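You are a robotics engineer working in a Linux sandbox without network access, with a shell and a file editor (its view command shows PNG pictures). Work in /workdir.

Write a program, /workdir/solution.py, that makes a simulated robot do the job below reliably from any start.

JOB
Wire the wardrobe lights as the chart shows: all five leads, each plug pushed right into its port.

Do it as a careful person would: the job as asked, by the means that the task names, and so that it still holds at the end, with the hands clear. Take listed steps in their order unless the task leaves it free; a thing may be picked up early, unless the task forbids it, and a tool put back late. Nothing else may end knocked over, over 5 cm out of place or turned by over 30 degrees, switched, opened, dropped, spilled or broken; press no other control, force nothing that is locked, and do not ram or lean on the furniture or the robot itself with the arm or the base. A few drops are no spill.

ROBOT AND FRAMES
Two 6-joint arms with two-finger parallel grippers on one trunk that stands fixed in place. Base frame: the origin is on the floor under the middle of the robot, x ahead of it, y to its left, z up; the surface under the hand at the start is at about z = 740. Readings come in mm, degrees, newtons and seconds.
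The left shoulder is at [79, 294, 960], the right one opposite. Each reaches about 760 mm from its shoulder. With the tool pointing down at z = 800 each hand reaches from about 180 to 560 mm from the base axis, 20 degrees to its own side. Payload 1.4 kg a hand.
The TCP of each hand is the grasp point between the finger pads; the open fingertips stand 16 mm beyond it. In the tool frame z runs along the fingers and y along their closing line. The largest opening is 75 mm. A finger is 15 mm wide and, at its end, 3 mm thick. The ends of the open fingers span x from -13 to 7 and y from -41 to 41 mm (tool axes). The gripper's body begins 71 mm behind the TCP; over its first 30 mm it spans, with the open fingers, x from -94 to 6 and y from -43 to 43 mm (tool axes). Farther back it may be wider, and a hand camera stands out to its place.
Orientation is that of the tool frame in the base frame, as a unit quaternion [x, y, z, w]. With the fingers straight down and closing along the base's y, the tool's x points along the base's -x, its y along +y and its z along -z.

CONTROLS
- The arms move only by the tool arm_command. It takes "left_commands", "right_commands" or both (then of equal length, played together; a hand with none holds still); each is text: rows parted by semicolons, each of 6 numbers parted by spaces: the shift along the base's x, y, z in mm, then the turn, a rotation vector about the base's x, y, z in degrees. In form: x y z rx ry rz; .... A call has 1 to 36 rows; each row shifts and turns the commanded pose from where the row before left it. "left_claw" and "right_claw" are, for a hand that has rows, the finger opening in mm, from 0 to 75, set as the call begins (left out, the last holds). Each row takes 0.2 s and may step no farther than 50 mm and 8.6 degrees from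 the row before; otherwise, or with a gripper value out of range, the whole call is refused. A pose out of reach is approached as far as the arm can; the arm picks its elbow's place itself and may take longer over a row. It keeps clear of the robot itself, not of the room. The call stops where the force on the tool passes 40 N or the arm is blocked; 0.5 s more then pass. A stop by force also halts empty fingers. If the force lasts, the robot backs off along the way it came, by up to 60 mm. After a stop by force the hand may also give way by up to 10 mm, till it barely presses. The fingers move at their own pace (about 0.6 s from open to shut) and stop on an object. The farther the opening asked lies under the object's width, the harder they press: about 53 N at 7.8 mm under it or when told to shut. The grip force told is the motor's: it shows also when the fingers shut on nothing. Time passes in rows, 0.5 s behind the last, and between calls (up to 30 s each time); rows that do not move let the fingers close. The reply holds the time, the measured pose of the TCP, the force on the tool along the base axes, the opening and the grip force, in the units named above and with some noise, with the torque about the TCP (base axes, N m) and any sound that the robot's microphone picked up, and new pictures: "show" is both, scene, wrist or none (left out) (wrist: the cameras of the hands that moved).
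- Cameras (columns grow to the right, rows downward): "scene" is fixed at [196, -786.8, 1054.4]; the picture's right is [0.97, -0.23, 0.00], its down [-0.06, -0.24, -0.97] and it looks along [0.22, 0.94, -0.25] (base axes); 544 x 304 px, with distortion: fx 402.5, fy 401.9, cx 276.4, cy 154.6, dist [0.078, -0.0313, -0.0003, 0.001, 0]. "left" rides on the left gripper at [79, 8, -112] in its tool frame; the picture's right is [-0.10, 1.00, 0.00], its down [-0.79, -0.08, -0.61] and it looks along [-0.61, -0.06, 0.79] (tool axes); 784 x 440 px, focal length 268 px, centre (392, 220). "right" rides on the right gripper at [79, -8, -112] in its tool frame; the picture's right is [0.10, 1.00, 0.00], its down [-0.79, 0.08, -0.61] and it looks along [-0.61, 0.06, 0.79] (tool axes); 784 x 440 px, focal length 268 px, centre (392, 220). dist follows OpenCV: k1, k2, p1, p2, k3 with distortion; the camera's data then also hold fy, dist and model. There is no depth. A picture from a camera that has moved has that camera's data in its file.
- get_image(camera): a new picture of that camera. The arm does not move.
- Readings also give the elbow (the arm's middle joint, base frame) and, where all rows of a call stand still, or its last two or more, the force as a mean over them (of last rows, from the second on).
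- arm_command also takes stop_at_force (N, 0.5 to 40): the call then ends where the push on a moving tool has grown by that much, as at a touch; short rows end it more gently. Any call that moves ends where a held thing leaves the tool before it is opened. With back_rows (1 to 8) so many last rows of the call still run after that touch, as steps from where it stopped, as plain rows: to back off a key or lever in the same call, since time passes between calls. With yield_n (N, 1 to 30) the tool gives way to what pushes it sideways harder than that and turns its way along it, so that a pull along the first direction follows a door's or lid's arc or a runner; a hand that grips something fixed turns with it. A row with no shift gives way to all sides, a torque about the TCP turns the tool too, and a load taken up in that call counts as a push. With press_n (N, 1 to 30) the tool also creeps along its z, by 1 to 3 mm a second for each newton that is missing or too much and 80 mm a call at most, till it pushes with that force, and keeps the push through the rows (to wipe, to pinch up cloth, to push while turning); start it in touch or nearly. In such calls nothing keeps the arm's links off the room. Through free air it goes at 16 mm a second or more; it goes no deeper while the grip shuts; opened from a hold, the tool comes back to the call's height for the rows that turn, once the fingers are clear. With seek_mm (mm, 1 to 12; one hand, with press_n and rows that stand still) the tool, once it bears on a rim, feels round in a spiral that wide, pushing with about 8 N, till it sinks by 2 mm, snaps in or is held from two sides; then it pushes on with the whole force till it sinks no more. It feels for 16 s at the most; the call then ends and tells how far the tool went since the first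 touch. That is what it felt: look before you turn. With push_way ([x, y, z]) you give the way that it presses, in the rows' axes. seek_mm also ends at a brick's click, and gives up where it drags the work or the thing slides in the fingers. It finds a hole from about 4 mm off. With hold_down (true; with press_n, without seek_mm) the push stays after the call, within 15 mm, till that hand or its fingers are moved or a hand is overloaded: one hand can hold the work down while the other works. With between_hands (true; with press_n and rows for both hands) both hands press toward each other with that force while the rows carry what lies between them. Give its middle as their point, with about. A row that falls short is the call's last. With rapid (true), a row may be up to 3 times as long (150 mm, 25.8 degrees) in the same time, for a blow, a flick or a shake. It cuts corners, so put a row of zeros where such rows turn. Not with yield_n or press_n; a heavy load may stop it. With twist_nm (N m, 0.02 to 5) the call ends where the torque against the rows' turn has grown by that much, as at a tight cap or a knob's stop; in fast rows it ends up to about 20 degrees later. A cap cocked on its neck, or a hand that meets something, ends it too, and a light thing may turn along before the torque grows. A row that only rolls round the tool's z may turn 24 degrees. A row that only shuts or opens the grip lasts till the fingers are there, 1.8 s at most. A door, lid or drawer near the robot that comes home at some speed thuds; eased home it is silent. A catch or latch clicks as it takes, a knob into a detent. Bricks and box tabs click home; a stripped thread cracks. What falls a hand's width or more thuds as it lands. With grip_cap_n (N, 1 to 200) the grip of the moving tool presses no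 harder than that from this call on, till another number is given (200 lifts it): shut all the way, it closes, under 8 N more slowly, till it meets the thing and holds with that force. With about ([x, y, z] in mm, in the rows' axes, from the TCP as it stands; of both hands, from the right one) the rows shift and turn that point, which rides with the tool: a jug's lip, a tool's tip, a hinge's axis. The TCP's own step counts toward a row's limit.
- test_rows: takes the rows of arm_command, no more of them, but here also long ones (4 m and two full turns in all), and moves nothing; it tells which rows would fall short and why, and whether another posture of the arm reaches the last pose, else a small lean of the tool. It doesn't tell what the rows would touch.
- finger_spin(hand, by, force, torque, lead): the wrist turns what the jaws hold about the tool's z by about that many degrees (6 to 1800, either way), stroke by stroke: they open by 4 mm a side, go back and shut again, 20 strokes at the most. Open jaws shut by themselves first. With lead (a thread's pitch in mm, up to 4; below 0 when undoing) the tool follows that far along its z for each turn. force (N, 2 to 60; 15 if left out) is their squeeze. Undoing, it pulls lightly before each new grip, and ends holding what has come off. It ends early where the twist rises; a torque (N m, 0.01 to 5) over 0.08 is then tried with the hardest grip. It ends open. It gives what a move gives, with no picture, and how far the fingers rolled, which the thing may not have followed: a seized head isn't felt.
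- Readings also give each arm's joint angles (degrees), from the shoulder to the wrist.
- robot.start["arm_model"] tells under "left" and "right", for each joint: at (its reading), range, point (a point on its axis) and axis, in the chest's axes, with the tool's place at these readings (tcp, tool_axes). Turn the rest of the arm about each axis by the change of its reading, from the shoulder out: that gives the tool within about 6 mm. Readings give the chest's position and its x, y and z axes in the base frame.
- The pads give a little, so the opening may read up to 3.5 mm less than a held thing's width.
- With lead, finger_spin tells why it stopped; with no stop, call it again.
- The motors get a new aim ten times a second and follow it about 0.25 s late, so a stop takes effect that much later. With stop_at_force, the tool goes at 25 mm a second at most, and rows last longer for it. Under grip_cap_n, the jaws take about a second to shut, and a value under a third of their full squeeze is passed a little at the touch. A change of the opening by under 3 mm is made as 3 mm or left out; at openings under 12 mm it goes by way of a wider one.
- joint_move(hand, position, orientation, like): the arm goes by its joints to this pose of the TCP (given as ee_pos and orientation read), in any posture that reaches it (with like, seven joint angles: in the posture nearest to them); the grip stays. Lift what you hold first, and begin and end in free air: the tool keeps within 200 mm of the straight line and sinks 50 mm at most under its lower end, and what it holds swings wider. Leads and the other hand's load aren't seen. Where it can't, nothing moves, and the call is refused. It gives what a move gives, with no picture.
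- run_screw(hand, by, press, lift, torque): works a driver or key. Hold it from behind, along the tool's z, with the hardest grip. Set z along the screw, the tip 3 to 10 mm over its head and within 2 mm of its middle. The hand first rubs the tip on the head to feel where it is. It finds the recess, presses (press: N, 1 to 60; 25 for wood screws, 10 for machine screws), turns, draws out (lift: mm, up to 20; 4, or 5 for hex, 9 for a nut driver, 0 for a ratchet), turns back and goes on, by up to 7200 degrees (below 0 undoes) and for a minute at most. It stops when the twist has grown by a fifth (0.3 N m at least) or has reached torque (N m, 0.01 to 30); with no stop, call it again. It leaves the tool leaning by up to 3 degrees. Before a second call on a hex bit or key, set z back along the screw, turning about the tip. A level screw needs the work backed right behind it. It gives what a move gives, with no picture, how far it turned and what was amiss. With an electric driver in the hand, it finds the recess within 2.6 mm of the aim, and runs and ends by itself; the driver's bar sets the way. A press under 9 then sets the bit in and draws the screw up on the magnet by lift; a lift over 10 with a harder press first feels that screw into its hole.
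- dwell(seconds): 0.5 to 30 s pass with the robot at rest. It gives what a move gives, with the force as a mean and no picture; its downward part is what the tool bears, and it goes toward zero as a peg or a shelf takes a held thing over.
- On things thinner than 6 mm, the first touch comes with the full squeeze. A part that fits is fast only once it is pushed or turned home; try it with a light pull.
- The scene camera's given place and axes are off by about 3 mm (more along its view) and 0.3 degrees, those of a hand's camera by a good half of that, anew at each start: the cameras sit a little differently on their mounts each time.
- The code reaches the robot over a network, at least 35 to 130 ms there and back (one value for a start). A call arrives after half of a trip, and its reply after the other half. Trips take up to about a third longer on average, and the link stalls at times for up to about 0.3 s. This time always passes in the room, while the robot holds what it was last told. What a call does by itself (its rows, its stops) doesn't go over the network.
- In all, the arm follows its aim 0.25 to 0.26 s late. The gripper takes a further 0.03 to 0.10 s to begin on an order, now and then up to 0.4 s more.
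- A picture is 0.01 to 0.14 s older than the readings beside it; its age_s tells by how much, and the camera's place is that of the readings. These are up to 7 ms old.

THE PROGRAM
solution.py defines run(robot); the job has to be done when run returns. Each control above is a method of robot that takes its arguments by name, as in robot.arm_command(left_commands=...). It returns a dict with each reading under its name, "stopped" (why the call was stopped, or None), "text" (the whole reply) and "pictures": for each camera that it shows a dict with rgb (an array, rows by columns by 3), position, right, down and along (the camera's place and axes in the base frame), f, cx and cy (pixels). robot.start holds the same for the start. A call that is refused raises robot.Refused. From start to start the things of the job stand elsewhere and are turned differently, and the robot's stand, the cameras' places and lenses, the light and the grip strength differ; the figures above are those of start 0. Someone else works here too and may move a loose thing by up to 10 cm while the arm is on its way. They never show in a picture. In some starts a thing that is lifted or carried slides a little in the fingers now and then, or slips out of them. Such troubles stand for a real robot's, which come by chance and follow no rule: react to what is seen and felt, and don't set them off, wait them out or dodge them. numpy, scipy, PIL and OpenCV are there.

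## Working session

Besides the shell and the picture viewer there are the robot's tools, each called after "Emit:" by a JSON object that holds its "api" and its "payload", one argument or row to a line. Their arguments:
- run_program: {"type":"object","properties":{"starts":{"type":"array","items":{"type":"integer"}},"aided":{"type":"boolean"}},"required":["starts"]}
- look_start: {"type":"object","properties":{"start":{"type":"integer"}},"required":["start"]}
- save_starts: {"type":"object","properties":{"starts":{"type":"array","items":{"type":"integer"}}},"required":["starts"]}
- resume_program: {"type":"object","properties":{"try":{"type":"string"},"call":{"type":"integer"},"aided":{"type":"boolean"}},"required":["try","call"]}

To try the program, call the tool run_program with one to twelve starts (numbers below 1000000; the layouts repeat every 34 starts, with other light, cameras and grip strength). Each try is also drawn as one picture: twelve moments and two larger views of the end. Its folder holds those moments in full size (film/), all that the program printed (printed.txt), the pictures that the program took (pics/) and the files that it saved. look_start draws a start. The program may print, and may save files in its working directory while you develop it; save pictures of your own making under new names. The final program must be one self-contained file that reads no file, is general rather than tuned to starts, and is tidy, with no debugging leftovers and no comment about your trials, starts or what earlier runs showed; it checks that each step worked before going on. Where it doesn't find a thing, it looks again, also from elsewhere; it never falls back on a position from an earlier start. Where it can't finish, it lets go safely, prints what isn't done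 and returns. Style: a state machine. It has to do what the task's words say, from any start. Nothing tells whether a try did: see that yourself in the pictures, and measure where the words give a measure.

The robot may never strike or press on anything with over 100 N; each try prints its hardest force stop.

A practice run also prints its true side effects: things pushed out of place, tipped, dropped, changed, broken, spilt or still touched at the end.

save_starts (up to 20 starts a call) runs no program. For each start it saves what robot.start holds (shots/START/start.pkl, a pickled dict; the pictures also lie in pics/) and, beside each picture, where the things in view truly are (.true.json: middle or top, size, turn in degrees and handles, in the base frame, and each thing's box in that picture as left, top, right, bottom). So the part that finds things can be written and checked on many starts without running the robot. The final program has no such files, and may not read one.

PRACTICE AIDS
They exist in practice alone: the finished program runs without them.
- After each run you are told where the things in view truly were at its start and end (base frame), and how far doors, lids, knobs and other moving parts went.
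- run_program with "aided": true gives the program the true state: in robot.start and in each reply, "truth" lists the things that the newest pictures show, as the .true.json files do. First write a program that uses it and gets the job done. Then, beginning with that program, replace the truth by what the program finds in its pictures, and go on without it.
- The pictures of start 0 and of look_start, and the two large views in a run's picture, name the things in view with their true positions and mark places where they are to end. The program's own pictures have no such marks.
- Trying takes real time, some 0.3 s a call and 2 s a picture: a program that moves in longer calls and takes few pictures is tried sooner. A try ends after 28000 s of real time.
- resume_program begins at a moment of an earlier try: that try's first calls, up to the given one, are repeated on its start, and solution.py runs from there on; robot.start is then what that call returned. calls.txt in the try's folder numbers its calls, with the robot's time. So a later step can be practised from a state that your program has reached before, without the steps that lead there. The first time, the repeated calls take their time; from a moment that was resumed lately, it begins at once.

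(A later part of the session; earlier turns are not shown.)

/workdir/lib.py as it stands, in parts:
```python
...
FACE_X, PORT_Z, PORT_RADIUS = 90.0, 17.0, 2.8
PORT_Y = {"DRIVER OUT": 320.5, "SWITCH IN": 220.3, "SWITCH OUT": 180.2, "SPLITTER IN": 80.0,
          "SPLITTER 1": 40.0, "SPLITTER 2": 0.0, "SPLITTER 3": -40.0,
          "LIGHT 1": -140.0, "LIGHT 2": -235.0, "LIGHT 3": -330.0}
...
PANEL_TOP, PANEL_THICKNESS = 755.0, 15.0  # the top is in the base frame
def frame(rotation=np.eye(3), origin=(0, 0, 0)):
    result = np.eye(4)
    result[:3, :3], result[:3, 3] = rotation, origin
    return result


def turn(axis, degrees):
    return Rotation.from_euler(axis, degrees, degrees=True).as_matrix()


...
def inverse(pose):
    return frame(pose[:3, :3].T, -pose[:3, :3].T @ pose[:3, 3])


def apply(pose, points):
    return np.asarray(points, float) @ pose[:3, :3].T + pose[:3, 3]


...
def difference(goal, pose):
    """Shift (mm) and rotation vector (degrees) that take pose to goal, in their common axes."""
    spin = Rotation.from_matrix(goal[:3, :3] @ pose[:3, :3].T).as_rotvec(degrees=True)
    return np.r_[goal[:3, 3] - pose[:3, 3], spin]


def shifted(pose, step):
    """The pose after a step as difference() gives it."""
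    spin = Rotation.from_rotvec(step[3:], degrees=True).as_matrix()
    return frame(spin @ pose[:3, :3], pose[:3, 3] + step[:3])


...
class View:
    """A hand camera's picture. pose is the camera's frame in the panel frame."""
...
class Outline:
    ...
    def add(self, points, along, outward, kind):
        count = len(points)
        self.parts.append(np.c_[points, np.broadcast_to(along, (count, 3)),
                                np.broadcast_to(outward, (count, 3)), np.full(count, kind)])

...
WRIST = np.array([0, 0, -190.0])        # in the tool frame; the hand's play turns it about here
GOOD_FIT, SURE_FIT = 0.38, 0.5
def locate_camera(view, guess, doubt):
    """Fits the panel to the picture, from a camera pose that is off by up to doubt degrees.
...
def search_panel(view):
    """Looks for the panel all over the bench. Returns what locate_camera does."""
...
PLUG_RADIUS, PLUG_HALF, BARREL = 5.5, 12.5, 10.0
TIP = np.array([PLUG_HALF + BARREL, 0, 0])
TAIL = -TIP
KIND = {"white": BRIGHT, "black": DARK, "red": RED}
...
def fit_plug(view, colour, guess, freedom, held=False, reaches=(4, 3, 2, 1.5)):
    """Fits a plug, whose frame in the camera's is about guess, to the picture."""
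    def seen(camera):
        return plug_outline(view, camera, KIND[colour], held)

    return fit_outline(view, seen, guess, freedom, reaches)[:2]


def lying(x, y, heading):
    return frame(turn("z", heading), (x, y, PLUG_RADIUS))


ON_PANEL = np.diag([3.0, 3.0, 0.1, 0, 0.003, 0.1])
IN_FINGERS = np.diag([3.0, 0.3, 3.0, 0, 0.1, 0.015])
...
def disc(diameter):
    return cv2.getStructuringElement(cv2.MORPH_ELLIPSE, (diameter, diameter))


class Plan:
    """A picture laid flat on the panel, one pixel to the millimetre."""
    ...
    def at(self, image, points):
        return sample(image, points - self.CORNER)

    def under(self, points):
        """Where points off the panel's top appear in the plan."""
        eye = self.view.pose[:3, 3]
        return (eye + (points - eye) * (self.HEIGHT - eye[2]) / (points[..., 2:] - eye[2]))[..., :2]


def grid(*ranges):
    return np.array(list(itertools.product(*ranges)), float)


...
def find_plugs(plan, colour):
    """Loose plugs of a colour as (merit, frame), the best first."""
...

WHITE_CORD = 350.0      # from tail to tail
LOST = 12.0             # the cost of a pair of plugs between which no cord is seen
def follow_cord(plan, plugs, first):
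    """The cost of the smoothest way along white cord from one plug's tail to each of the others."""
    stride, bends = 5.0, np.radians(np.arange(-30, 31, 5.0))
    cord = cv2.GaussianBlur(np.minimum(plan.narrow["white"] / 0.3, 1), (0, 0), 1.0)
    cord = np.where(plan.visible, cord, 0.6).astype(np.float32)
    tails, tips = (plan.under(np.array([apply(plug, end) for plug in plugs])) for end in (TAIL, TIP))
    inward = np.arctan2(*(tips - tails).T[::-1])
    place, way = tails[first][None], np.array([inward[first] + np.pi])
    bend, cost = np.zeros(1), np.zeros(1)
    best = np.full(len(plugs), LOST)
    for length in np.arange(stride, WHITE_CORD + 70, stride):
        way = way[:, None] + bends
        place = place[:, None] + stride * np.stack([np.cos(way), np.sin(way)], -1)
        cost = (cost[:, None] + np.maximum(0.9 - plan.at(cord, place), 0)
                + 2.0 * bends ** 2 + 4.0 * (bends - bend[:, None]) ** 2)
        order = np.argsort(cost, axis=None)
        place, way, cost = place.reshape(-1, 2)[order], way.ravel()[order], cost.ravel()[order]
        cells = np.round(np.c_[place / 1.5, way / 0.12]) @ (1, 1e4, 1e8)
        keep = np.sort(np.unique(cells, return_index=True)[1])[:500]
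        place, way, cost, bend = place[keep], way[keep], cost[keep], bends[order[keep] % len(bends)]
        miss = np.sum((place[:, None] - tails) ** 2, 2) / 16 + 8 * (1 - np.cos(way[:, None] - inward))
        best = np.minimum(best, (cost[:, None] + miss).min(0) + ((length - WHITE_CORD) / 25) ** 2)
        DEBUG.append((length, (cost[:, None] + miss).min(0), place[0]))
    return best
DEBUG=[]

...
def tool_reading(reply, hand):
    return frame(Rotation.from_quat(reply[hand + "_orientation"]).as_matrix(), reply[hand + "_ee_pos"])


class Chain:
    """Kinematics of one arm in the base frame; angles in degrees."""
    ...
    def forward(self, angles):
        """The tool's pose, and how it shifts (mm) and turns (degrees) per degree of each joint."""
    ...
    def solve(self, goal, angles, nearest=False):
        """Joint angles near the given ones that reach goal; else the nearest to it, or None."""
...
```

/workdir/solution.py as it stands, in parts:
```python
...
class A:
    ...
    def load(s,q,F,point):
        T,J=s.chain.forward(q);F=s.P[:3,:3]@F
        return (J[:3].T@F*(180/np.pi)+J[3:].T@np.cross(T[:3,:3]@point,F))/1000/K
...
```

```bash
cd /workdir && python3 - <<'E'
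s=open('src/27_find.py').read()
s=s.replace("WHITE_CORD = 350.0","WHITE_CORD = 365.0").replace("        DEBUG.append((length, (cost[:, None] + miss).min(0), place[0]))\n","").replace("DEBUG=[]","")
open('src/27_find.py','w').write(s)
E
cat > src/32_arm.py <<'E'
STIFFNESS = np.array([1.35, 1.4, 1.35, 0.22, 0.22, 0.22])   # of the joints, N m per degree
STICKING = np.array([0.35, 0.9, 0.6, 0.5, 0.55, 0.42])      # degrees that friction holds them back
SHAKE = np.outer((0, 1.6, -1.45, 1.3, -1.15, 1.0, -0.85, 0.7, -0.5, 0.3, 0), STICKING)
GRIP = np.array([2.0, 0, 11.0])         # where the fingers take a plug, in the tool frame
CAMERA = np.array([79.0, 0, -112.0])
# Balls around the hand and wrist in the tool frame: x, y, z, radius.
HAND_BALLS = np.array([(0, 0, -5, 22), (-12, 0, -45, 38), (-45, 0, -90, 68), (25, 0, -115, 35),
                       (79, 0, -115, 38), (-44, 0, -150, 50), (-65, 0, -185, 50), (-44, 0, -240, 50)])


def hand_at(point, tilt=0.0, heading=0.0):
    """The tool with its grip at point and its fingers down, but tilted forward along heading."""
    axes = turn("z", heading) @ turn("y", 180 - tilt)
    return frame(axes, np.asarray(point, float) - axes @ GRIP)


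def moved(pose, x=0.0, y=0.0, z=0.0):
    return frame(origin=(x, y, z)) @ pose


def heading_of(pose):
    return np.degrees(np.arctan2(pose[1, 0], pose[0, 0]))


def gap_between(first, second):
    """The room between two hands at these tool poses."""
    one, other = (apply(pose, HAND_BALLS[:, :3]) for pose in (first, second))
    distances = np.linalg.norm(one[:, None] - other, axis=2)
    return np.min(distances - HAND_BALLS[:, 3, None] - HAND_BALLS[:, 3])


def clear_of_trunk(reading):
    x, _, z = apply(reading, CAMERA)
    return (x > 200 or z > 885) and reading[0, 3] > 205


class Arm:
    """One arm. Its poses are those of the tool in the panel frame, unless they are readings."""

    def __init__(self, rig, hand):
        self.rig, self.hand = rig, hand
        self.side = 1 if hand == "left" else -1
        self.chain = Chain(rig.reply, hand)
        self.aim = self.reading         # where the commands so far would bring it without friction
        self.error = np.zeros(6)        # from the reading to the true pose, as last seen
        self.seen_at = None
        self.keep_picture()

    @property
    def reading(self):
        return tool_reading(self.rig.reply, self.hand)

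    @property
    def angles(self):
        return np.array(self.rig.reply[self.hand + "_joint angles"])[self.chain.moving]

    @property
    def opening(self):
        return self.rig.reply[self.hand + "_grip_width"]

    @property
    def pose(self):
        return inverse(self.rig.panel) @ shifted(self.reading, self.error)

    def reading_for(self, pose):
        return shifted(self.rig.panel @ pose, -self.error)

    def angles_for(self, pose):
        return self.chain.solve(self.reading_for(pose), self.angles, nearest=True)

    def reaches(self, pose):
        """Whether the arm takes a pose with some room to spare."""
        reading = self.reading_for(pose)
        angles = self.chain.solve(reading, self.chain.middle) if clear_of_trunk(reading) else None
        if angles is None or not 30 < angles[2] < 155:
            return False
        return np.abs(angles[:, None] - self.chain.limits).min() > 8

    def pushing(self, pose, force):
        """The joints' command with which the grip, at pose, pushes with force (panel axes)."""
        angles = self.angles_for(pose)
        reading, jacobian = self.chain.forward(angles)
        force = self.rig.panel[:3, :3] @ force
        moment = np.cross(reading[:3, :3] @ GRIP, force)
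        return angles + (np.degrees(jacobian[:3].T @ force) + jacobian[3:].T @ moment) / 1000 / STIFFNESS

    def send(self, rows, claw=None, **options):
        options[self.hand + "_commands"] = ";".join(" ".join(f"{v:.3f}" for v in row) for row in rows)
        if claw is not None:
            options[self.hand + "_claw"] = claw
        return self.rig.command(**options)

    def play(self, readings, stride=40.0, claw=None, look=False):
        """Moves through these readings and rests. Tells whether nothing cut the move short."""
        rows, aim = [], self.aim
        for reading in readings:
            step = difference(reading, aim)
            count = int(max(np.linalg.norm(step[:3]) / stride, np.linalg.norm(step[3:]) / 7)) + 1
            rows += [step / count] * count
            aim = reading
        rows += [np.zeros(6)] * (2 if rows else 4)
        while rows:
            batch, rows = rows[:36], rows[36:]
            reply = self.send(batch, claw, show="wrist" if look and not rows else "none")
            if reply["stopped"] or "out of reach" in reply["text"]:
                self.aim = self.reading
                if look:
                    self.rig.reply = self.rig.robot.get_image(camera=self.hand)
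                    self.keep_picture()
                return False
        self.aim = aim
        if look:
            self.keep_picture()
        return True

    def move(self, *poses, **options):
        return self.play([self.reading_for(pose) for pose in poses], **options)

    def drive(self, postures, **options):
        return self.play([self.chain.forward(angles)[0] for angles in postures], **options)

    def settle(self, pose, free=True, **options):
        """Moves to a pose and shakes the joints' friction off; in free air it learns the sag."""
        done = self.drive(self.angles_for(pose) + SHAKE, stride=15, **options)
        if done and free:
            self.aim = shifted(self.aim, 0.6 * difference(self.reading, self.aim))
        return done

    def keep_picture(self):
        self.view = View(self.rig.reply["pictures"][self.hand], self.reading, self.opening)

    def locate(self):
        """Finds the hand's true pose from its last picture. Tells whether the panel was found."""
        view = self.view
        guess, share = self.pose @ view.mount, 0.0
        if self.seen_at is not None:
            near = np.linalg.norm(self.reading[:3, 3] - self.seen_at) < 70
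            view.pose, share = locate_camera(view, guess, 3.0 if near else 6.0)
            if share < GOOD_FIT:
                view.pose, share = locate_camera(view, guess, 10.0)
        if share < GOOD_FIT:
            view.pose, share = search_panel(view)
        view.share = share
        if share < GOOD_FIT:
            view.pose = guess
            return False
        self.trust_view()
        return True

    def trust_view(self):
        reading = self.view.read @ inverse(self.view.mount)
        self.error = difference(self.rig.panel @ self.view.pose @ inverse(self.view.mount), reading)
        self.seen_at = reading[:3, 3]


class Rig:
    """The robot, its last reply, and the panel's frame in the base frame."""

    def __init__(self, robot):
        self.robot, self.reply = robot, robot.start
        self.panel = frame(origin=(400, 0, PANEL_TOP))
        self.sounds = ""
        self.left, self.right = self.arms = Arm(self, "left"), Arm(self, "right")

    def command(self, **options):
        self.reply = self.robot.arm_command(**options)
        self.sounds += str(self.reply.get("heard", ""))
        return self.reply

    def other(self, arm):
        return self.right if arm is self.left else self.left

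    def place_panel(self, arms):
        """Lays the panel where the located pictures of these arms show it."""
        marks = WRIST + 60 * np.r_[np.eye(3)[:2], -np.eye(3)[:2]]
        pairs = [[apply(camera @ inverse(arm.view.mount), marks)[:, :2] @ (1, 1j)
                  for camera in (arm.view.pose, arm.view.read)] for arm in arms]
        on_panel, in_base = np.concatenate(pairs, 1)
        yaw = np.angle(np.vdot(on_panel - on_panel.mean(), in_base - in_base.mean()))
        origin = in_base.mean() - np.exp(1j * yaw) * on_panel.mean()
        self.panel = frame(turn("z", np.degrees(yaw)), (origin.real, origin.imag, PANEL_TOP))
        for arm in arms:
            arm.trust_view()
E
cat > src/40_job.py <<'E'
# ----------------------------------------------------------------------------------------------
# The job
# ----------------------------------------------------------------------------------------------
CHART = [("red", "DRIVER OUT", "SWITCH IN"), ("black", "SWITCH OUT", "SPLITTER IN")]
CHART += [("white", f"SPLITTER {number}", f"LIGHT {number}") for number in (1, 2, 3)]
COLOUR = {port: colour for colour, *ports in CHART for port in ports}
# In this order the plugs clear the way to the ports for one another.
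ORDER = ["SPLITTER 1", "SPLITTER IN", "SWITCH OUT", "DRIVER OUT", "SWITCH IN",
         "LIGHT 1", "SPLITTER 2", "LIGHT 3", "SPLITTER 3", "LIGHT 2"]
HOME_X = FACE_X + BARREL                # of the tip of a plug that is right in
TAKE_AT = np.array([-6.0, 0, 0])        # where the grip takes a plug, in the plug's frame
LOOK_FROM = {"left": 210.0, "right": -120.0}
ATTEMPTS = 6


def at_port(port, tip_x, sideways=0.0, up=0.0):
    """The frame of a plug that is in line with a port."""
    return frame(origin=(tip_x - TIP[0], PORT_Y[port] + sideways, PORT_Z + up))


def taking(plug, tilt):
    return hand_at(apply(plug, TAKE_AT), tilt, heading_of(plug))


def loose_plugs(plans, colour, seated):
    """Each loose plug of a colour once, as (merit, frame), the best first."""
    found = []
    for plan in plans:
        taken = plan.under(np.array([at_port(port, HOME_X)[:3, 3] for port in seated]).reshape(-1, 3))
        found += [(merit, plug) for merit, plug in find_plugs(plan, colour)
                  if np.all(np.linalg.norm(taken - plug[:2, 3], axis=1) > 16)]
    single = []
    for merit, plug in sorted(found, key=lambda entry: -entry[0]):
        if all(np.linalg.norm(plug[:2, 3] - other[:2, 3]) > 11 for _, other in single):
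            single.append((merit, plug))
    return single


def match_plugs(plans, colour, known, seated):
    """Tells which loose plug of a colour is meant for which open port.

    The two ends of a lead have to be joined by its cord, and a plug lies about where it was known.
    """
    leads = [ports for kind, *ports in CHART if kind == colour and not seated >= set(ports)]
    wanted = [port for ports in leads for port in ports if port not in seated]
    fixed = [port for ports in leads for port in ports if port in seated]
    found = loose_plugs(plans, colour, seated)[:len(wanted) + 2] if wanted else []
    if not found:
        return {}
    plugs = [plug for _, plug in found] + [at_port(port, HOME_X) for port in fixed]
    cords = np.full((len(plugs) + 1,) * 2, LOST / 2)         # the last stands for a plug not found
    if len(leads) > 1:
        traced = np.min([[follow_cord(plan, plugs, i) for i in range(len(plugs))] for plan in plans], 0)
        cords[:-1, :-1] = (traced + traced.T) / 2
    options = [*range(len(found))] + [-1] * max(2, len(wanted) - len(found))
    choices = np.array(list(itertools.permutations(options, len(wanted))))
    chosen = dict(zip(wanted, choices.T)) | {port: len(found) + i for i, port in enumerate(fixed)}
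    cost = np.zeros(len(choices)) + sum(cords[chosen[first], chosen[second]] for first, second in leads)
    for port in wanted:
        each = [12 * (0.75 - merit) + ((plug[1, 3] - PORT_Y[port]) / 200) ** 2 for merit, plug in found]
        if port in known:
            each += np.minimum([np.linalg.norm(plug[:2, 3] - known[port][:2, 3]) / 10 for _, plug in found], 4)
        cost += np.r_[each, 8.5][chosen[port]]
    note("match", colour=colour, found=found, cords=cords, best=choices[cost.argmin()], wanted=wanted, fixed=fixed)
    return {port: plugs[index] for port, index in zip(wanted, choices[cost.argmin()]) if index >= 0}


class Job:
    """A state machine: each state is a method that returns the next one."""

    def __init__(self, robot):
        self.rig = Rig(robot)
        self.known = {}                 # for each open port, where its plug was last seen
        self.in_sight = {}              # those of them that the last survey showed
        self.seated = set()
        self.attempts = dict.fromkeys(ORDER, 0)
        self.blind_looks = 0
        self.plans = []
        self.port = self.arm = self.tilt = None
        self.held = None                # the plug's frame in the tool's
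        self.braced = False
        self.tries = 0

    def run(self):
        state = self.find_panel
        while state:
            note("state", name=state.__name__, port=self.port)
            state = state()

    # ---- looking ----
    def find_panel(self):
        arms = [arm for arm in self.rig.arms if arm.locate()]
        if arms:
            self.rig.place_panel(arms)
        return self.survey

    def survey(self):
        back, aside, up = [(0, 0, 0), (-25, 60, 30), (25, -60, -20), (0, 110, 50)][self.blind_looks % 4]
        arms = []
        for arm in self.rig.arms:
            arm.move(hand_at((back - 70, LOOK_FROM[arm.hand] + arm.side * aside, 165 + up)), claw=75, look=True)
            if arm.locate():
                arms.append(arm)
        self.in_sight = {}
        if arms:
            self.rig.place_panel(arms)
            self.plans = [Plan(arm.view) for arm in arms]
            for colour in KIND:
                self.in_sight |= match_plugs(self.plans, colour, self.known, self.seated)
            self.known |= self.in_sight
        return self.choose

    def choose(self):
        ports = [port for port in ORDER if port not in self.seated and self.attempts[port] < ATTEMPTS]
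        for port in sorted((port for port in ports if port in self.in_sight), key=self.drawback):
            way = self.way_for(port)
            if way:
                self.port, (self.arm, self.tilt) = port, way
                self.attempts[port] += 1
                self.blind_looks = 0
                return self.approach
        self.blind_looks += 1
        return self.survey if ports and self.blind_looks < 8 else self.finish

    def drawback(self, port):
        """Rises for a port that has given trouble, or in front of which another plug lies."""
        others = [apply(plug, [TAIL, TIP]) for other, plug in self.in_sight.items() if other != port]
        blocked = any(abs(y - PORT_Y[port]) < 22 and x > 20 for ends in others for x, y, _ in ends)
        return self.attempts[port] // 2 + blocked

    def way_for(self, port):
        """The arm and the tilt with which a port's plug can be taken and put in, if there are any."""
        plug = self.known[port]
        middle = apply(self.rig.panel, (60, (plug[1, 3] + 2 * PORT_Y[port]) / 3, 0))
        for arm in self.rig.arms[::1 if middle[1] > 0 else -1]:
            for tilt in (20, 15, 10, 25, 30, 5):
                poses = [taking(plug, tilt), taking(at_port(port, HOME_X), tilt)]
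                if all(arm.reaches(moved(pose, z=up)) for pose in poses for up in (0, 45)):
                    return arm, tilt
        return None

    # ---- taking a plug ----
    def spot_plug(self, reaches):
        """Fits the plug to the working hand's picture. Tells whether it is where it was known."""
        view = self.arm.view
        if not self.arm.locate():
            return False
        guess = inverse(view.pose) @ self.known[self.port]
        fitted, share = fit_plug(view, COLOUR[self.port], guess, ON_PANEL, reaches=reaches)
        note("spot", plug=view.pose @ fitted, share=share, before=self.known[self.port])
        if share > 0.45:
            self.known[self.port] = view.pose @ fitted
        return share > 0.45

    def approach(self):
        arm, idle = self.arm, self.rig.other(self.arm)
        plug = self.known[self.port]
        nearest = max(idle.side * plug[1, 3], idle.side * PORT_Y[self.port])
        if idle.side * idle.pose[1, 3] < nearest + 230:
            idle.move(hand_at((-70, idle.side * min(nearest + 230, 345), 165)))
        arm.move(moved(taking(plug, self.tilt), z=50), claw=24, look=True)
        return self.grasp if self.spot_plug((8, 6, 4, 3, 2, 1.5)) else self.withdraw

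    def grasp(self):
        arm = self.arm
        for _ in range(3):
            goal = moved(taking(self.known[self.port], self.tilt), z=12)
            arm.settle(goal, look=True)
            if not self.spot_plug((4, 3, 2, 1.5)):
                return self.withdraw
            if np.linalg.norm(apply(arm.pose, GRIP) - apply(goal, GRIP)) < 5:
                break
        plug = self.known[self.port]
        arm.settle(moved(taking(plug, self.tilt), z=-1.5), free=False)
        arm.play([], claw=0, look=True)
        if not (self.holding() and arm.locate()):
            return self.let_go
        guess = inverse(arm.view.pose) @ plug
        fitted, share = fit_plug(arm.view, COLOUR[self.port], guess, ON_PANEL, True, (6, 4, 3, 2, 1.5))
        self.held = arm.view.mount @ fitted
        note("grasped", held=self.held, share=share, plug=arm.view.pose @ fitted)
        return self.carry if share > 0.35 and self.well_held() else self.let_go

    def holding(self):
        return 7.5 < self.arm.opening < 12.0

    def well_held(self):
        along, _, above = apply(inverse(self.held), GRIP)
        return -13 < along < -1 and above < 3.5

    # ---- bringing it to its port ----
    def placing(self, plug):
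        """The tool's pose that brings the held plug to this frame."""
        return plug @ inverse(self.held)

    def tip(self):
        """Where the held plug's tip is: its x, and how far it is left of and above the port."""
        return apply(self.arm.pose @ self.held, TIP) - (0, PORT_Y[self.port], PORT_Z)

    def watch_plug(self):
        """Finds the hand, and the plug in it, in the last picture. Tells whether both were found."""
        view = self.arm.view
        if not (self.holding() and self.arm.locate()):
            return False
        guess = inverse(view.mount) @ self.held
        fitted, share = fit_plug(view, COLOUR[self.port], guess, IN_FINGERS, True)
        note("watch", held=self.held, fitted=view.mount @ fitted, share=share, tip=self.tip(),
             tip2=apply(view.pose @ fitted, TIP) - (0, PORT_Y[self.port], PORT_Z), plug=self.arm.pose @ self.held)
        return True

    def carry(self):
        arm = self.arm
        lifted = moved(arm.pose, z=32)
        arm.move(lifted, self.placing(at_port(self.port, 55, up=20)), self.placing(at_port(self.port, 70, up=12)),
                 stride=20, look=True)
        return self.brace if self.watch_plug() else self.let_go

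    def bracing(self, plans, near=None):
        """A pose for the idle hand on a bare part of the panel, as near in line with the port as may be."""
        holder = self.rig.other(self.arm)
        spots = grid(range(-140, 61, 10), range(-380, 381, 10))
        aside = holder.side * (spots[:, 1] - PORT_Y[self.port])
        cost = aside + 0.1 * np.abs(spots[:, 0]) + 1000 * (aside < 60)
        for plan in plans:
            clutter = cv2.dilate(np.max(list(plan.narrow.values()), 0), disc(25))
            cost += 300 * (plan.at(clutter, spots) > 0.25)
        if near is not None:
            cost += np.linalg.norm(spots - near[:2, 3], axis=1)
        working = [self.placing(at_port(self.port, x)) for x in (70, HOME_X + 5)]
        shoulder = apply(inverse(self.rig.panel), holder.chain.points[0])
        for x, y in spots[np.argsort(cost)[:500]]:
            heading = np.clip(np.degrees(np.arctan2(y - shoulder[1], x - shoulder[0])), -60, 60)
            for tilt in (15, 0, 30):
                pose = hand_at((x, y, 5), tilt, heading)
                poses = pose, moved(pose, z=50)
                if (all(gap_between(one, other) > 45 for one in poses for other in working)
                        and holder.reaches(moved(pose, z=-30)) and holder.reaches(poses[1])):
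                    return pose
        return None

    def brace(self):
        """The idle hand presses the panel down, as it would else slide away under the push."""
        holder = self.rig.other(self.arm)
        pose = self.bracing(self.plans)
        note("brace", pose=pose)
        if pose is not None:
            holder.move(moved(pose, z=50), claw=0, look=True)
            if holder.locate():
                pose = self.bracing([Plan(holder.view)], pose)
                note("brace", pose=pose)
        if pose is not None:
            holder.move(moved(pose, z=50), moved(pose, z=20))
            holder.settle(moved(pose, z=2), free=False)
            holder.send(np.zeros((5, 6)), press_n=22, push_way=[0, 0, -1], hold_down=True)
            self.braced = True
        self.tries = 0
        return self.enter

    def unbrace(self):
        holder = self.rig.other(self.arm)
        if self.braced:
            holder.aim = holder.reading
            holder.move(moved(holder.pose, z=90), stride=15)
            self.braced = False

    def enter(self):
        arm = self.arm
        offset = [(0, 0), (0, 2), (0, -2), (2, 0), (-2, 0)][self.tries]
        for _ in range(4):
            arm.settle(self.placing(at_port(self.port, 83, *offset)), look=True)
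            if not self.watch_plug():
                return self.let_go
            if np.linalg.norm(self.tip()[1:] - offset) < 1.2:
                break
        touch = arm.pushing(self.placing(at_port(self.port, FACE_X + 1, *offset)), (3.5, 0, 0))
        inside = arm.pushing(self.placing(at_port(self.port, FACE_X + 5)), (11, 0, 0))
        self.rig.sounds = ""
        arm.drive([*(touch + SHAKE[[0, *range(3, len(SHAKE))]]), inside], stride=8, look=True)
        if not self.watch_plug():
            return self.let_go
        if self.tip()[0] > FACE_X + 2.7:
            return self.push
        self.tries += 1
        return self.enter if self.tries < 5 else self.set_down

    def push(self):
        arm = self.arm
        for force in (20, 24, 28):
            home = self.placing(at_port(self.port, HOME_X))
            arm.drive([arm.pushing(home, (force, 0, 0)), arm.pushing(home, (3, 0, 0))], stride=5, look=True)
            if not self.watch_plug():
                return self.let_go
            if "snap" in self.rig.sounds:
                break
        return self.release

    def release(self):
        arm = self.arm
        arm.drive([arm.angles])
        arm.play([], claw=24)
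        arm.move(moved(arm.pose, -4, 0, 25), stride=10, look=True)
        arm.locate()
        guess = inverse(arm.view.pose) @ at_port(self.port, HOME_X)
        fitted, share = fit_plug(arm.view, COLOUR[self.port], guess, np.diag([3, 0.5, 0.3, 0, 0.02, 0.03]))
        note("released", tip=apply(arm.view.pose @ fitted, TIP) - (0, PORT_Y[self.port], PORT_Z), share=share, sounds=self.rig.sounds)
        self.seated.add(self.port)
        return self.withdraw

    def set_down(self):
        self.arm.move(self.placing(at_port(self.port, 60)), self.placing(lying(30, PORT_Y[self.port], 0)), stride=10)
        self.known[self.port] = self.arm.pose @ self.held
        return self.let_go

    def let_go(self):
        self.arm.play([], claw=24)
        return self.withdraw

    def withdraw(self):
        self.held = None
        self.arm.move(moved(self.arm.pose, -5, 0, 60), stride=20)
        self.unbrace()
        return self.survey

    def finish(self):
        missing = [port for port in ORDER if port not in self.seated]
        print("Not done: no plug is right in " + ", ".join(missing) if missing else "All five leads are plugged in.")
        return None


def run(robot):
    Job(robot).run()
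E
cat > src/x_log.py <<'E'
import pickle,time,traceback
LOG=[];CALLS=[0];JOB=[None]
def note(kind,**kw):
    LOG.append((kind,CALLS[0],kw))
class Logged:
    def __init__(s,robot): s.robot=robot;s.start=robot.start;s.Refused=robot.Refused;note('call',name='start',args={},reply=strip(robot.start))
    def __getattr__(s,name):
        f=getattr(s.robot,name)
        def call(**kw):
            r=f(**kw);CALLS[0]+=1
            note('call',name=name,args=kw,reply=strip(r),real=time.time());return r
        return call
def strip(r):
    r=dict(r);r['pictures']={k:{a:b for a,b in p.items() if a!='rgb'} for k,p in r.get('pictures',{}).items()};return r
_locate=Arm.locate
def locate(s):
    before=s.pose;t=time.process_time();ok=_locate(s)
    note('locate',hand=s.hand,ok=ok,share=s.view.share,before=before,pose=s.pose,camera=s.view.pose,panel=s.rig.panel,cpu=time.process_time()-t);return ok
Arm.locate=locate
_play=Arm.play
def play(s,*a,**k):
    ok=_play(s,*a,**k);note('play',hand=s.hand,ok=ok,aim=s.aim,reading=s.reading,pose=s.pose);return ok
Arm.play=play
class Enough(Exception): pass
LIMIT=globals().get('LIMIT',99)
_choose=Job.choose
def choose(s):
    if len(s.seated)>=LIMIT or CALLS[0]>globals().get('MAXCALLS',600): raise Enough
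    return _choose(s)
Job.choose=choose
def run(robot):
    try: Job(Logged(robot)).run()
    except Enough: pass
    except Exception: print(traceback.format_exc()[-700:])
    finally: pickle.dump(LOG,open('log.pkl','wb'))
E
cat > mk.sh <<'E'
cd /workdir
P="src/10_geom.py src/20_vision.py src/25_plug.py src/27_find.py src/30_chain.py src/32_arm.py src/40_job.py"
echo "def note(*a,**k): pass" > /tmp/n.py
./build.sh lib.py $P /tmp/n.py
echo "$1" > /tmp/o.py
./build.sh solution.py $P /tmp/o.py src/x_log.py
E
cat > rep.py <<'E'
# rep.py RUN [from to] : the log of a try in short
import sys,pickle,numpy as np
from lib import *
np.set_printoptions(suppress=True,linewidth=220,precision=1)
L=pickle.load(open(f'runs/{sys.argv[1]}/log.pkl','rb'))
lo,hi=(int(sys.argv[2]),int(sys.argv[3])) if len(sys.argv)>3 else (0,9999)
def G(T): return apply(T,GRIP)
def rv(T): return Rotation.from_matrix(T[:3,:3]).as_rotvec(degrees=True)
def pl(T): return np.r_[T[:3,3],heading_of(T)]
for kind,n,k in L:
    if not lo<=n<=hi: continue
    if kind=='state': print('==',k['name'],k['port'])
    elif kind=='call' and n:
        r=k['reply'];a=k['args'];h='left' if 'left_commands' in a or a.get('camera')=='left' else 'right';o='right' if h=='left' else 'left'
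        new=[l for l in r['text'].split('\n') if l.strip() and not l.startswith(('left_','right_','chest','t:','pictures','stops so far')) and 'joints allow' not in l]
        print(f" {n} {h[0]} t{r['t']} rows{a.get(h+'_commands','').count(';')+1} F",np.array(r.get(h+'_mean force',r[h+'_force'])),'Fo',np.array(r.get(o+'_mean force',r[o+'_force'])),'w',r[h+'_grip_width'],new or '')
    elif kind=='play': print('     G',G(k['pose']),'lag',difference(k['aim'],k['reading']))
    elif kind=='locate': print('     loc',k['hand'][0],round(k['share'],2),'G',G(k['pose']),'jump',G(k['pose'])-G(k['before']),difference(k['pose'],k['before'])[3:],'cpu',round(k['cpu'],1))
    elif kind=='match': print('     match',k['colour'],[(round(m,2),*pl(p)[[0,1,3]].round().astype(int).tolist()) for m,p in k['found']],k['best'],k['wanted'])
    elif kind=='spot': print('     spot',pl(k['plug']),round(k['share'],2),'was',pl(k['before']))
    elif kind=='grasped': print('     grasped G in plug',apply(inverse(k['held']),GRIP),round(k['share'],2),pl(k['plug']))
    elif kind=='watch': print('     tip',k['tip'],'refit',k['tip2'],round(k['share'],2),'rot',rv(k['plug']),'drot',rv(inverse(k['held'])@k['fitted']))
    elif kind=='brace': print('     brace',None if k['pose'] is None else (G(k['pose']),k['pose'][:3,2].round(2)))
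    elif kind!='call': print('    ',kind,{a:(np.round(b,2) if not isinstance(b,(str,list,dict,set,type(None))) else b) for a,b in k.items()})
E
sh mk.sh "LIMIT=2" && python3 -c "import solution" && python3 --version
```

```text
Python 3.13.15
```

Emit:
{"api": "run_program", "payload": {
  "starts": [0],
  "aided": true
}}

```text
start 0: the program ran to its end; ended at 143 s after 41 calls; force stops 1, the hardest at 40 N; side effects: lit black lead b is still touched; picture: runs/011_start0/film.png
truly, at the start (base frame, mm): red light lead middle [302.0, 351.0, 758.0]; red barrel plug middle [379.0, 390.0, 760.0], turned -90.0 degrees; red barrel plug middle [379.0, 310.0, 760.0], turned -90.0 degrees; black light lead middle [301.0, 231.0, 758.0]; black barrel plug middle [379.0, 270.0, 760.0], turned -90.0 degrees; black barrel plug middle [378.0, 190.0, 760.0], turned -90.0 degrees; white light lead middle [272.0, 86.0, 757.0]; white barrel plug middle [378.0, 147.0, 760.0], turned -90.0 degrees; white barrel plug middle [377.0, 23.0, 760.0], turned -90.0 degrees; white light lead middle [271.0, -84.0, 757.0]; white barrel plug middle [377.0, -23.0, 760.0], turned -90.0 degrees; white barrel plug middle [376.0, -147.0, 760.0], turned -90.0 degrees; white light lead middle [270.0, -254.0, 757.0]; white barrel plug middle [376.0, -193.0, 760.0], turned -90.0 degrees; white barrel plug middle [375.0, -317.0, 760.0], turned -90.0 degrees; wardrobe light panel middle [347.0, 26.0, 763.0], turned -90.0 degrees
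truly, at the end (base frame, mm): red light lead middle [308.0, 352.0, 758.0]; red barrel plug middle [386.0, 391.0, 761.0], turned -91.0 degrees; red barrel plug middle [385.0, 311.0, 761.0], turned -90.0 degrees; black light lead middle [338.0, 153.0, 762.0]; black barrel plug middle [381.0, 249.0, 761.0], turned -48.0 degrees; black barrel plug middle [429.0, 106.0, 773.0], turned -90.0 degrees; white light lead middle [302.0, 44.0, 760.0]; white barrel plug middle [429.0, 66.0, 773.0], turned -91.0 degrees; white barrel plug middle [381.0, 21.0, 761.0], turned -69.0 degrees; white light lead middle [275.0, -83.0, 757.0]; white barrel plug middle [381.0, -22.0, 761.0], turned -91.0 degrees; white barrel plug middle [380.0, -146.0, 761.0], turned -91.0 degrees; white light lead middle [273.0, -253.0, 757.0]; white barrel plug middle [379.0, -192.0, 761.0], turned -91.0 degrees; white barrel plug middle [377.0, -316.0, 761.0], turned -91.0 degrees; wardrobe light panel middle [353.0, 27.0, 763.0], turned -91.0 degrees
.hand,ok=ok,aim=s.aim,reading=s.reading,pose=s.pose);return ok
  File "solution.py", line 658, in play
    self.keep_picture()
    ~~~~~~~~~~~~~~~~~^^
  File "solution.py", line 679, in keep_picture
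    self.view = View(self.rig.reply["pictures"][self.hand], self.reading, self.opening)
                                                            ^^^^^^^^^^^^
  File "solution.py", line 600, in reading
    return tool_reading(self.rig.reply, self.hand)
  File "solution.py", line 508, in tool_reading
    return frame(Rotation.from_quat(reply[hand + "_orientation"]).as_matrix(), reply[hand + "_ee_pos"])
                                    ~~~~~^^^^^^^^^^^^^^^^^^^^^^^
KeyError: 'left_orientation'
```

```bash
cd /workdir && python3 rep.py 011_start0 | cut -c1-250
```

```text
== find_panel None
     loc l 0.72 G [-11.7 179.1 196.2] jump [ 53.2 -24.9  -0.2] [-0.8 -1.   1.4] cpu 0.9
     loc r 0.68 G [ -85.5 -115.8  245.7] jump [ 55.4 -39.    1.4] [-1.5  2.7  3.3] cpu 0.8
== survey None
 1 l t3.1 rows4 F [ 1.7 -1.3  0.6] Fo [-0.1  0.3 -0.1] w 75.1 
     G [-68.8 206.3 166. ] lag [-1.1  3.7 -1.   0.5 -0.6 -0.1]
     loc l 0.7 G [-68.2 207.6 165.1] jump [ 0.7  1.3 -0.9] [-0.  -0.4 -0.2] cpu 0.1
 2 r t4.8 rows5 F [1.  1.6 1. ] Fo [ 2.  -0.5  0.8] w 75.1 
     G [ -70.9 -118.8  167.3] lag [ 0.7 -1.3 -2.3 -0.2 -0.5 -0.5]
     loc r 0.68 G [ -73.  -119.   167.3] jump [-2.1 -0.2  0. ] [-0.1  0.2  0.3] cpu 0.3
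     match white [(np.float32(0.92), 32, -172, 1), (np.float32(0.91), 32, -343, -1), (np.float32(0.91), 32, 123, 1), (np.float32(0.9), 33, -2, -1), (np.float32(0.88), 32, -48, 0), (np.float32(0.55), 34, -221, -7), (np.float32(0.38), 139, 161, -135)] 
     match black [(np.float32(0.89), 31, 164, 0), (np.float32(0.88), 31, 244, -1), (np.float32(0.48), -13, 158, -173), (np.float32(0.46), -54, 235, -169)] [1 0] ['SWITCH OUT', 'SPLITTER IN']
     match red [(np.float32(0.77), 31, 364, 1), (np.float32(0.37), 25, 285, 6)] [0 1] ['DRIVER OUT', 'SWITCH IN']
== choose None
== approach SPLITTER 1
 3 r t9.8 rows4 F [1.6 1.2 0.7] Fo [ 1.4 -1.   0.7] w 75.1 
     G [ -72.1 -187.3  166.1] lag [ 1.9 -2.9 -1.1  0.4 -0.5 -0.2]
 4 l t11.8 rows7 F [0.  0.4 0.7] Fo [1.4 1.5 0.6] w 24.1 
     G [ 31.  124.3  60.4] lag [-4.9 -1.5 -4.9  0.5  0.3  0.2]
     loc l 0.66 G [ 26.5 121.5  62.2] jump [-4.5 -2.8  1.7] [-0.2  0.3  0.1] cpu 0.2
     spot [ 31.5 122.3   5.5   0.1] 0.72 was [ 32.1 122.7   5.5   0.5]
== grasp SPLITTER 1
 5 l t17.4 rows24 F [ 0.5 -0.5 -0. ] Fo [1.2 1.1 0.2] w 24.1 
     G [ 24.1 123.6  16.7] lag [ 1.3 -1.3  0.8  0.  -0.2 -0.1]
     loc l 0.66 G [ 24.1 123.   16.6] jump [ 0.  -0.5 -0.1] [ 0.   0.3 -0.2] cpu 0.1
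     spot [ 31.5 122.4   5.5   0.1] 0.67 was [ 31.5 122.3   5.5   0.1]
 6 l t22.5 rows22 F [-0.3  0.2  0. ] Fo [1.3 1.4 0.3] w 24.1 
     G [ 26.8 121.4   5.6] lag [-1.3  1.  -1.6  0.1  0.  -0. ]
 7 l t24.1 rows4 F [ 0.1 -0.  -0.2] Fo [1.3 1.2 0.4] w 9.6 
     G [ 26.8 121.3   5.6] lag [-1.3  1.1 -1.6  0.1  0.2  0.1]
     loc l 0.65 G [ 26.9 121.8   5.7] jump [0.1 0.4 0.1] [ 0.   0.  -0.1] cpu 0.1
     grasped G in plug [-5.8  0.3  0.2] 0.88 [ 32.7 121.5   5.5   0.1]
== carry SPLITTER 1
 8 l t26.8 rows10 F [-2.4  1.5  0.3] Fo [1.2 0.7 0.4] w 9.6 
     G [41.4 39.7 31.7] lag [ 0.4  0.4 -2.5  0.4  0.2  0.1]
     loc l 0.62 G [36.6 38.1 30.7] jump [-4.8 -1.6 -1. ] [-0.  -0.2 -0. ] cpu 0.2
     tip [64.8 -2.2 13.7] refit [64.8 -2.2 14.2] 0.89 rot [-0.5 -0.4 -0.1] drot [-0.  -0.6 -0. ]
== brace SPLITTER 1
     brace (array([ -40., -110.,    5.]), array([ 0.3,  0.4, -0.9]))
 9 r t29.7 rows10 F [0.3 0.  1.1] Fo [-1.8  1.5  0.3] w 0.0 
     G [ -38.3 -111.2   58.3] lag [-1.5  1.3 -3.3 -0.3  0.5  0.8]
     loc r 0.74 G [ -34.5 -117.3   49.3] jump [ 3.8 -6.1 -9. ] [-1.8 -1.7 -0.1] cpu 0.3
     brace (array([ -40., -110.,    5.]), array([ 0.3,  0.4, -0.9]))
 10 r t31.5 rows4 F [0.3 0.3 1.1] Fo [-1.8  1.3  0.1] w 0.0 
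     G [ -37.5 -109.7   29.3] lag [-2.4 -0.2 -4.3  0.   0.7  0.2]
 11 r t36.9 rows24 F [-1.1 -0.6  0.4] Fo [-1.9  1.4  0.3] w 0.0 
     G [ -41.3 -110.4    6.2] lag [ 1.3  0.3  0.8  0.1 -0.2  0.2]
 12 r t38.5 rows5 F [-5.5 -5.2 17.2] Fo [-1.8  1.2  0.1] w 0.0 
== enter SPLITTER 1
 13 l t43.9 rows24 F [ 0.9 -0.8 -0.1] Fo [-7.2 -6.8 23.1] w 9.6 
     G [53.8 41.8 16.8] lag [ 0.8 -1.5  0.4 -0.3 -0.2  0.1]
     loc l 0.58 G [54.3 41.9 16.5] jump [ 0.5  0.1 -0.3] [ 0.1 -0.   0.1] cpu 0.1
     tip [82.6  1.7 -0.7] refit [82.8  1.7 -0.1] 0.91 rot [0.4 0.2 0.1] drot [-0.  -1.3 -0.1]
 14 l t49.2 rows23 F [-1.9  1.6 -0.2] Fo [-7.1 -7.  23.2] w 9.6 
     G [55.1 40.2 18.3] lag [-0.4  0.1 -1.1 -0.   0.1  0.1]
     loc l 0.59 G [55.5 40.4 18.4] jump [0.4 0.3 0.1] [-0.1 -0.1  0.1] cpu 0.1
     tip [83.8  0.2  1.3] refit [83.9  0.2  2. ] 0.92 rot [-0.  -0.2 -0.1] drot [-0.  -1.5 -0.1]
 15 l t54.5 rows23 F [-0.7  0.4 -0.1] Fo [-7.3 -6.8 23.1] w 9.6 
     G [54.4 40.2 16.3] lag [ 0.3  0.   0.9  0.2 -0.1  0.1]
     loc l 0.58 G [53.6 39.5 16.2] jump [-0.8 -0.6 -0.1] [ 0.   0.1 -0.1] cpu 0.1
     tip [81.9 -0.8 -1. ] refit [81.6 -0.9 -0.1] 0.91 rot [-0.1  0.1 -0.2] drot [-0.  -0.7  0.1]
 16 l t59.8 rows23 F [-0.4  0.3 -0.2] Fo [-7.3 -6.8 22.6] w 9.6 
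     G [55.1 39.4 17.4] lag [-0.3  0.8 -0.2  0.2  0.1  0.1]
     loc l 0.59 G [55.2 39.3 17.6] jump [ 0.1 -0.1  0.1] [-0. -0.  0.] cpu 0.1
     tip [83.5 -1.   0.4] refit [83.6 -1.   1.1] 0.92 rot [-0.2 -0.1 -0.1] drot [ 0.  -1.3 -0.1]
 17 l t67.7 rows36 F [-10.1   1.4  -2.3] Fo [-6.8 -6.4 21.9] w 9.6 
     G [68.7 41.9 17.8] lag [ 66.7 -14.7  34.5  -4.4 -14.    3.2]
     loc l 0.61 G [65.2 40.5 16.8] jump [-3.5 -1.4 -1. ] [ 0.   0.5 -0.4] cpu 0.1
     tip [93.5  0.3 -0.4] refit [93.2  0.3  0.5] 0.92 rot [-0.2 -0.1  0. ] drot [-0.  -1.7 -0. ]
== push SPLITTER 1
 18 l t75.6 rows36 F [-3.5 -0.6 -0.7] Fo [-7.8 -7.6 22.4] w 9.6 ['heard: snap']
 19 l t77.4 rows6 F [-4.7  1.9 -0.8] Fo [-7.2 -6.7 22.9] w 9.6 
     G [70.2 40.8 16.5] lag [20.5 -4.7  8.7 -1.1 -4.5  0.7]
     loc l 0.62 G [71.6 40.6 17.4] jump [ 1.4 -0.2  0.9] [-0.1 -0.4  0.2] cpu 0.1
     tip [99.9  0.5  0.2] refit [99.2  0.5  0. ] 0.9 rot [-0.3  0.2  0.4] drot [ 0.  0. -0.]
== release SPLITTER 1
 20 l t78.8 rows3 F [-0.3  0.2  0.1] Fo [-7.4 -6.9 23.3] w 9.6 
     G [70.5 40.  17. ] lag [ 1.3  0.4  0.2 -0.1 -0.2  0.2]
 21 l t80.3 rows4 F [-0.6  0.4  0. ] Fo [-7.5 -6.8 22.9] w 23.5 
     G [70.6 40.  17. ] lag [ 1.2  0.4  0.2 -0.1 -0.2  0.2]
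 22 l t82.0 rows5 F [ 0.3  0.3 -1.1] Fo [-7.3 -6.6 22.3] w 23.5 
     G [66.  41.4 34.2] lag [ 0.5 -1.4  7.8 -0.2 -0.3  0.2]
     loc l 0.59 G [67.5 43.3 33.9] jump [ 1.5  2.  -0.3] [ 0.  -0.3  0.3] cpu 0.1
     released {'tip': array([99.6,  0.2,  0.1]), 'share': np.float32(0.92), 'sounds': 'snap'}
== withdraw SPLITTER 1
 23 l t83.7 rows5 F [-0.3  0.7 -1.3] Fo [-7.1 -6.8 22.1] w 23.5 
     G [62.9 44.9 85.5] lag [-0.6 -1.5  8.4 -0.5 -0.7  0. ]
 24 r t86.1 rows9 F [ 0.1 -0.3 -1.6] Fo [-0.   0.5 -1.2] w 0.0 
     G [ -42.1 -112.1   69.6] lag [ 7.5  7.5 24.8  1.8 -1.9 -0.1]
== survey SPLITTER 1
 25 l t88.3 rows8 F [ 1.5 -0.6  0.5] Fo [ 0.3 -0.2 -1.5] w 75.1 
     G [-65.8 208.1 163.4] lag [-4.   2.2  1.6 -0.4  0.5 -0.1]
     loc l 0.7 G [-58.1 211.8 162.3] jump [ 7.6  3.7 -1.1] [ 0.2 -0.8  0. ] cpu 0.3
 26 r t91.2 rows10 F [-1.8 -0.7 -0.4] Fo [ 0.9 -0.8  0.3] w 75.1 
     G [ -77.7 -126.5  145.4] lag [ 7.7  6.  19.7  0.2 -1.3 -1.1]
     loc r 0.65 G [ -82.1 -120.5  154.2] jump [-4.4  5.9  8.9] [1.8 1.2 0.2] cpu 0.3
     match white [(np.float32(0.93), 31, -172, 0), (np.float32(0.91), 31, -48, -1), (np.float32(0.9), 32, -343, -1), (np.float32(0.74), 30, -5, 16), (np.float32(0.47), 34, -220, -7), (np.float32(0.32), 106, 137, -127)] [3 1 0 4 2] ['LIGHT 1', 'SPLITT
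     match black [(np.float32(0.89), 30, 164, 0), (np.float32(0.87), 30, 244, -1), (np.float32(0.44), -10, 157, -172), (np.float32(0.42), -41, -33, 2)] [1 0] ['SWITCH OUT', 'SPLITTER IN']
     match red [(np.float32(0.84), 30, 364, 0)] [ 0 -1] ['DRIVER OUT', 'SWITCH IN']
== choose SPLITTER 1
== approach SPLITTER IN
 27 r t95.9 rows3 F [2.  1.6 0.7] Fo [ 0.7 -0.8  0.3] w 75.1 
     G [ -77.6 -155.1  144.5] lag [ 7.4  4.6 20.6  0.3 -2.6 -0.2]
 28 l t97.7 rows6 F [0.5 0.4 0.8] Fo [1.4 1.4 0.2] w 24.4 
     G [ 29.3 162.8  59.9] lag [-4.7  1.4 -4.4  0.6  0.5  0.3]
     loc l 0.64 G [ 26.9 160.2  62.5] jump [-2.4 -2.6  2.6] [-0.3  0.7 -0. ] cpu 0.2
     spot [ 30.6 165.3   5.5   0.3] 0.83 was [ 30.5 164.1   5.5   0.1]
== grasp SPLITTER IN
 29 l t103.3 rows24 F [-0.3  0.2 -0.1] Fo [1.1 1.2 0.1] w 24.4 
     G [ 26.  164.4  16.7] lag [-1.4  0.9  0.8  0.2  0.1  0.1]
     loc l 0.63 G [ 26.5 163.6  17.2] jump [ 0.4 -0.8  0.5] [ 0.1  0.4 -0.1] cpu 0.1
     spot [ 30.9 165.2   5.5   0.2] 0.8 was [ 30.6 165.3   5.5   0.3]
 30 l t108.4 rows22 F [-0.1 -0.3  0.4] Fo [1.4 0.9 0.1] w 24.4 
     G [ 26.4 164.1   5.9] lag [-1.3  1.2 -1.9  0.1  0.2  0.1]
 31 l t110.0 rows4 F [ 0.1 -0.   0.4] Fo [1.4 0.9 0. ] w 9.3 
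     G [ 26.5 164.3   5.9] lag [-1.4  1.  -1.9  0.1  0.2  0. ]
     loc l 0.62 G [ 26.4 163.9   6.4] jump [-0.1 -0.4  0.5] [ 0.   0.1 -0.1] cpu 0.1
     grasped G in plug [-4.8  0.3  0.9] 0.69 [ 31.1 163.6   5.5   0.2]
== carry SPLITTER IN
 32 l t112.7 rows10 F [-2.7  1.2  0.1] Fo [1.5 0.7 0.2] w 9.3 
     G [42.  78.8 31. ] lag [ 0.8  1.4 -1.1  0.4 -0.  -0.1]
     loc l 0.64 G [37.2 78.1 29.7] jump [-4.8 -0.7 -1.3] [-0.1 -0.1 -0. ] cpu 0.2
     tip [64.4 -2.2 11.8] refit [65.3 -2.3 11.2] 0.72 rot [-0.5 -0.1  0.1] drot [ 0.   1.  -0.2]
== brace SPLITTER IN
     brace (array([-30., -70.,   5.]), array([ 0.3,  0.4, -0.9]))
 33 r t115.8 rows11 F [ 0.3 -0.1  1.3] Fo [-2.   0.9  0.1] w 0.0 
     G [-32.3 -76.6  40.2] lag [ 2.6  6.2 14.7  1.5 -0.6  1.1]
     loc r 0.75 G [-25.6 -84.7  32.2] jump [ 6.7 -8.  -8. ] [-2.1 -1.1 -0.2] cpu 0.2
     brace (array([-30., -70.,   5.]), array([ 0.3,  0.4, -0.9]))
 34 r t117.5 rows4 F [ 0.5 -0.2  1.1] Fo [-1.7  1.3  0.4] w 0.0 
     G [-32.1 -77.    9.8] lag [ 2.4  6.5 15.1  1.9 -0.2  0.1]
 35 r t123.1 rows25 F [-4.9 -5.4 16.2] Fo [-1.5  1.1  0.5] w 0.0 
     G [-30.7 -73.7   5.8] lag [0.9 3.5 1.1 1.  0.1 0.1]
 36 r t124.8 rows5 F [-6.7 -7.4 22.5] Fo [-1.6  0.8  0.2] w 0.0 
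== enter SPLITTER IN
 37 l t130.2 rows24 F [-0.8  0.6 -0.2] Fo [-6.9 -7.4 22.7] w 9.3 
     G [56.  79.6 18.2] lag [-0.2  0.8 -0.3 -0.2  0.  -0.2]
     loc l 0.56 G [56.3 79.5 18.2] jump [ 0.2 -0.1  0. ] [ 0.1 -0.1  0.1] cpu 0.1
     tip [83.5 -0.7  0.4] refit [84.2 -0.7  0. ] 0.52 rot [ 0.2 -0.2  0.3] drot [-0.   0.4 -0.2]
 38 l t138.1 rows36 F [-10.5   2.1  -1.7] Fo [-7.1 -7.2 23. ] w 9.3 
 39 l t138.8 rows1 F [-11.4   2.1  -1.7] Fo [-6.6 -7.2 22.4] w 9.3 
     G [70.3 82.6 19. ] lag [ 68.1 -16.2  36.   -4.6 -14.7   2.7]
     loc l 0.57 G [66.8 80.7 17.8] jump [-3.5 -1.9 -1.2] [ 0.1  0.3 -0.4] cpu 0.1
     tip [94.1  0.4  0.1] refit [94.4  0.3  0.2] 0.44 rot [ 0.2 -0.3 -0. ] drot [0.  0.7 0. ]
== push SPLITTER IN
 40 l t142.9 rows36 F [-0.4 -0.7 -3.5] Fo [-0.6 -2.   1.9] w 9.3 ['heard: snap', 'stopped in row 17 (right hand): the force on the tool passed its limit at 40 N (the readings are from after the stop); the commanded pose is now the measured one']Traceback (most recent call last):
  File "/workdir/rep.py", line 16, in <module>
    print(f" {n} {h[0]} t{r['t']} rows{a.get(h+'_commands','').count(';')+1} F",np.array(r.get(h+'_mean force',r[h+'_force'])),'Fo',np.array(r.get(o+'_mean force',r[o+'_force'])),'w',r[h+'_grip_width'],new or '')
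                          ~^^^^^
KeyError: 't'
```

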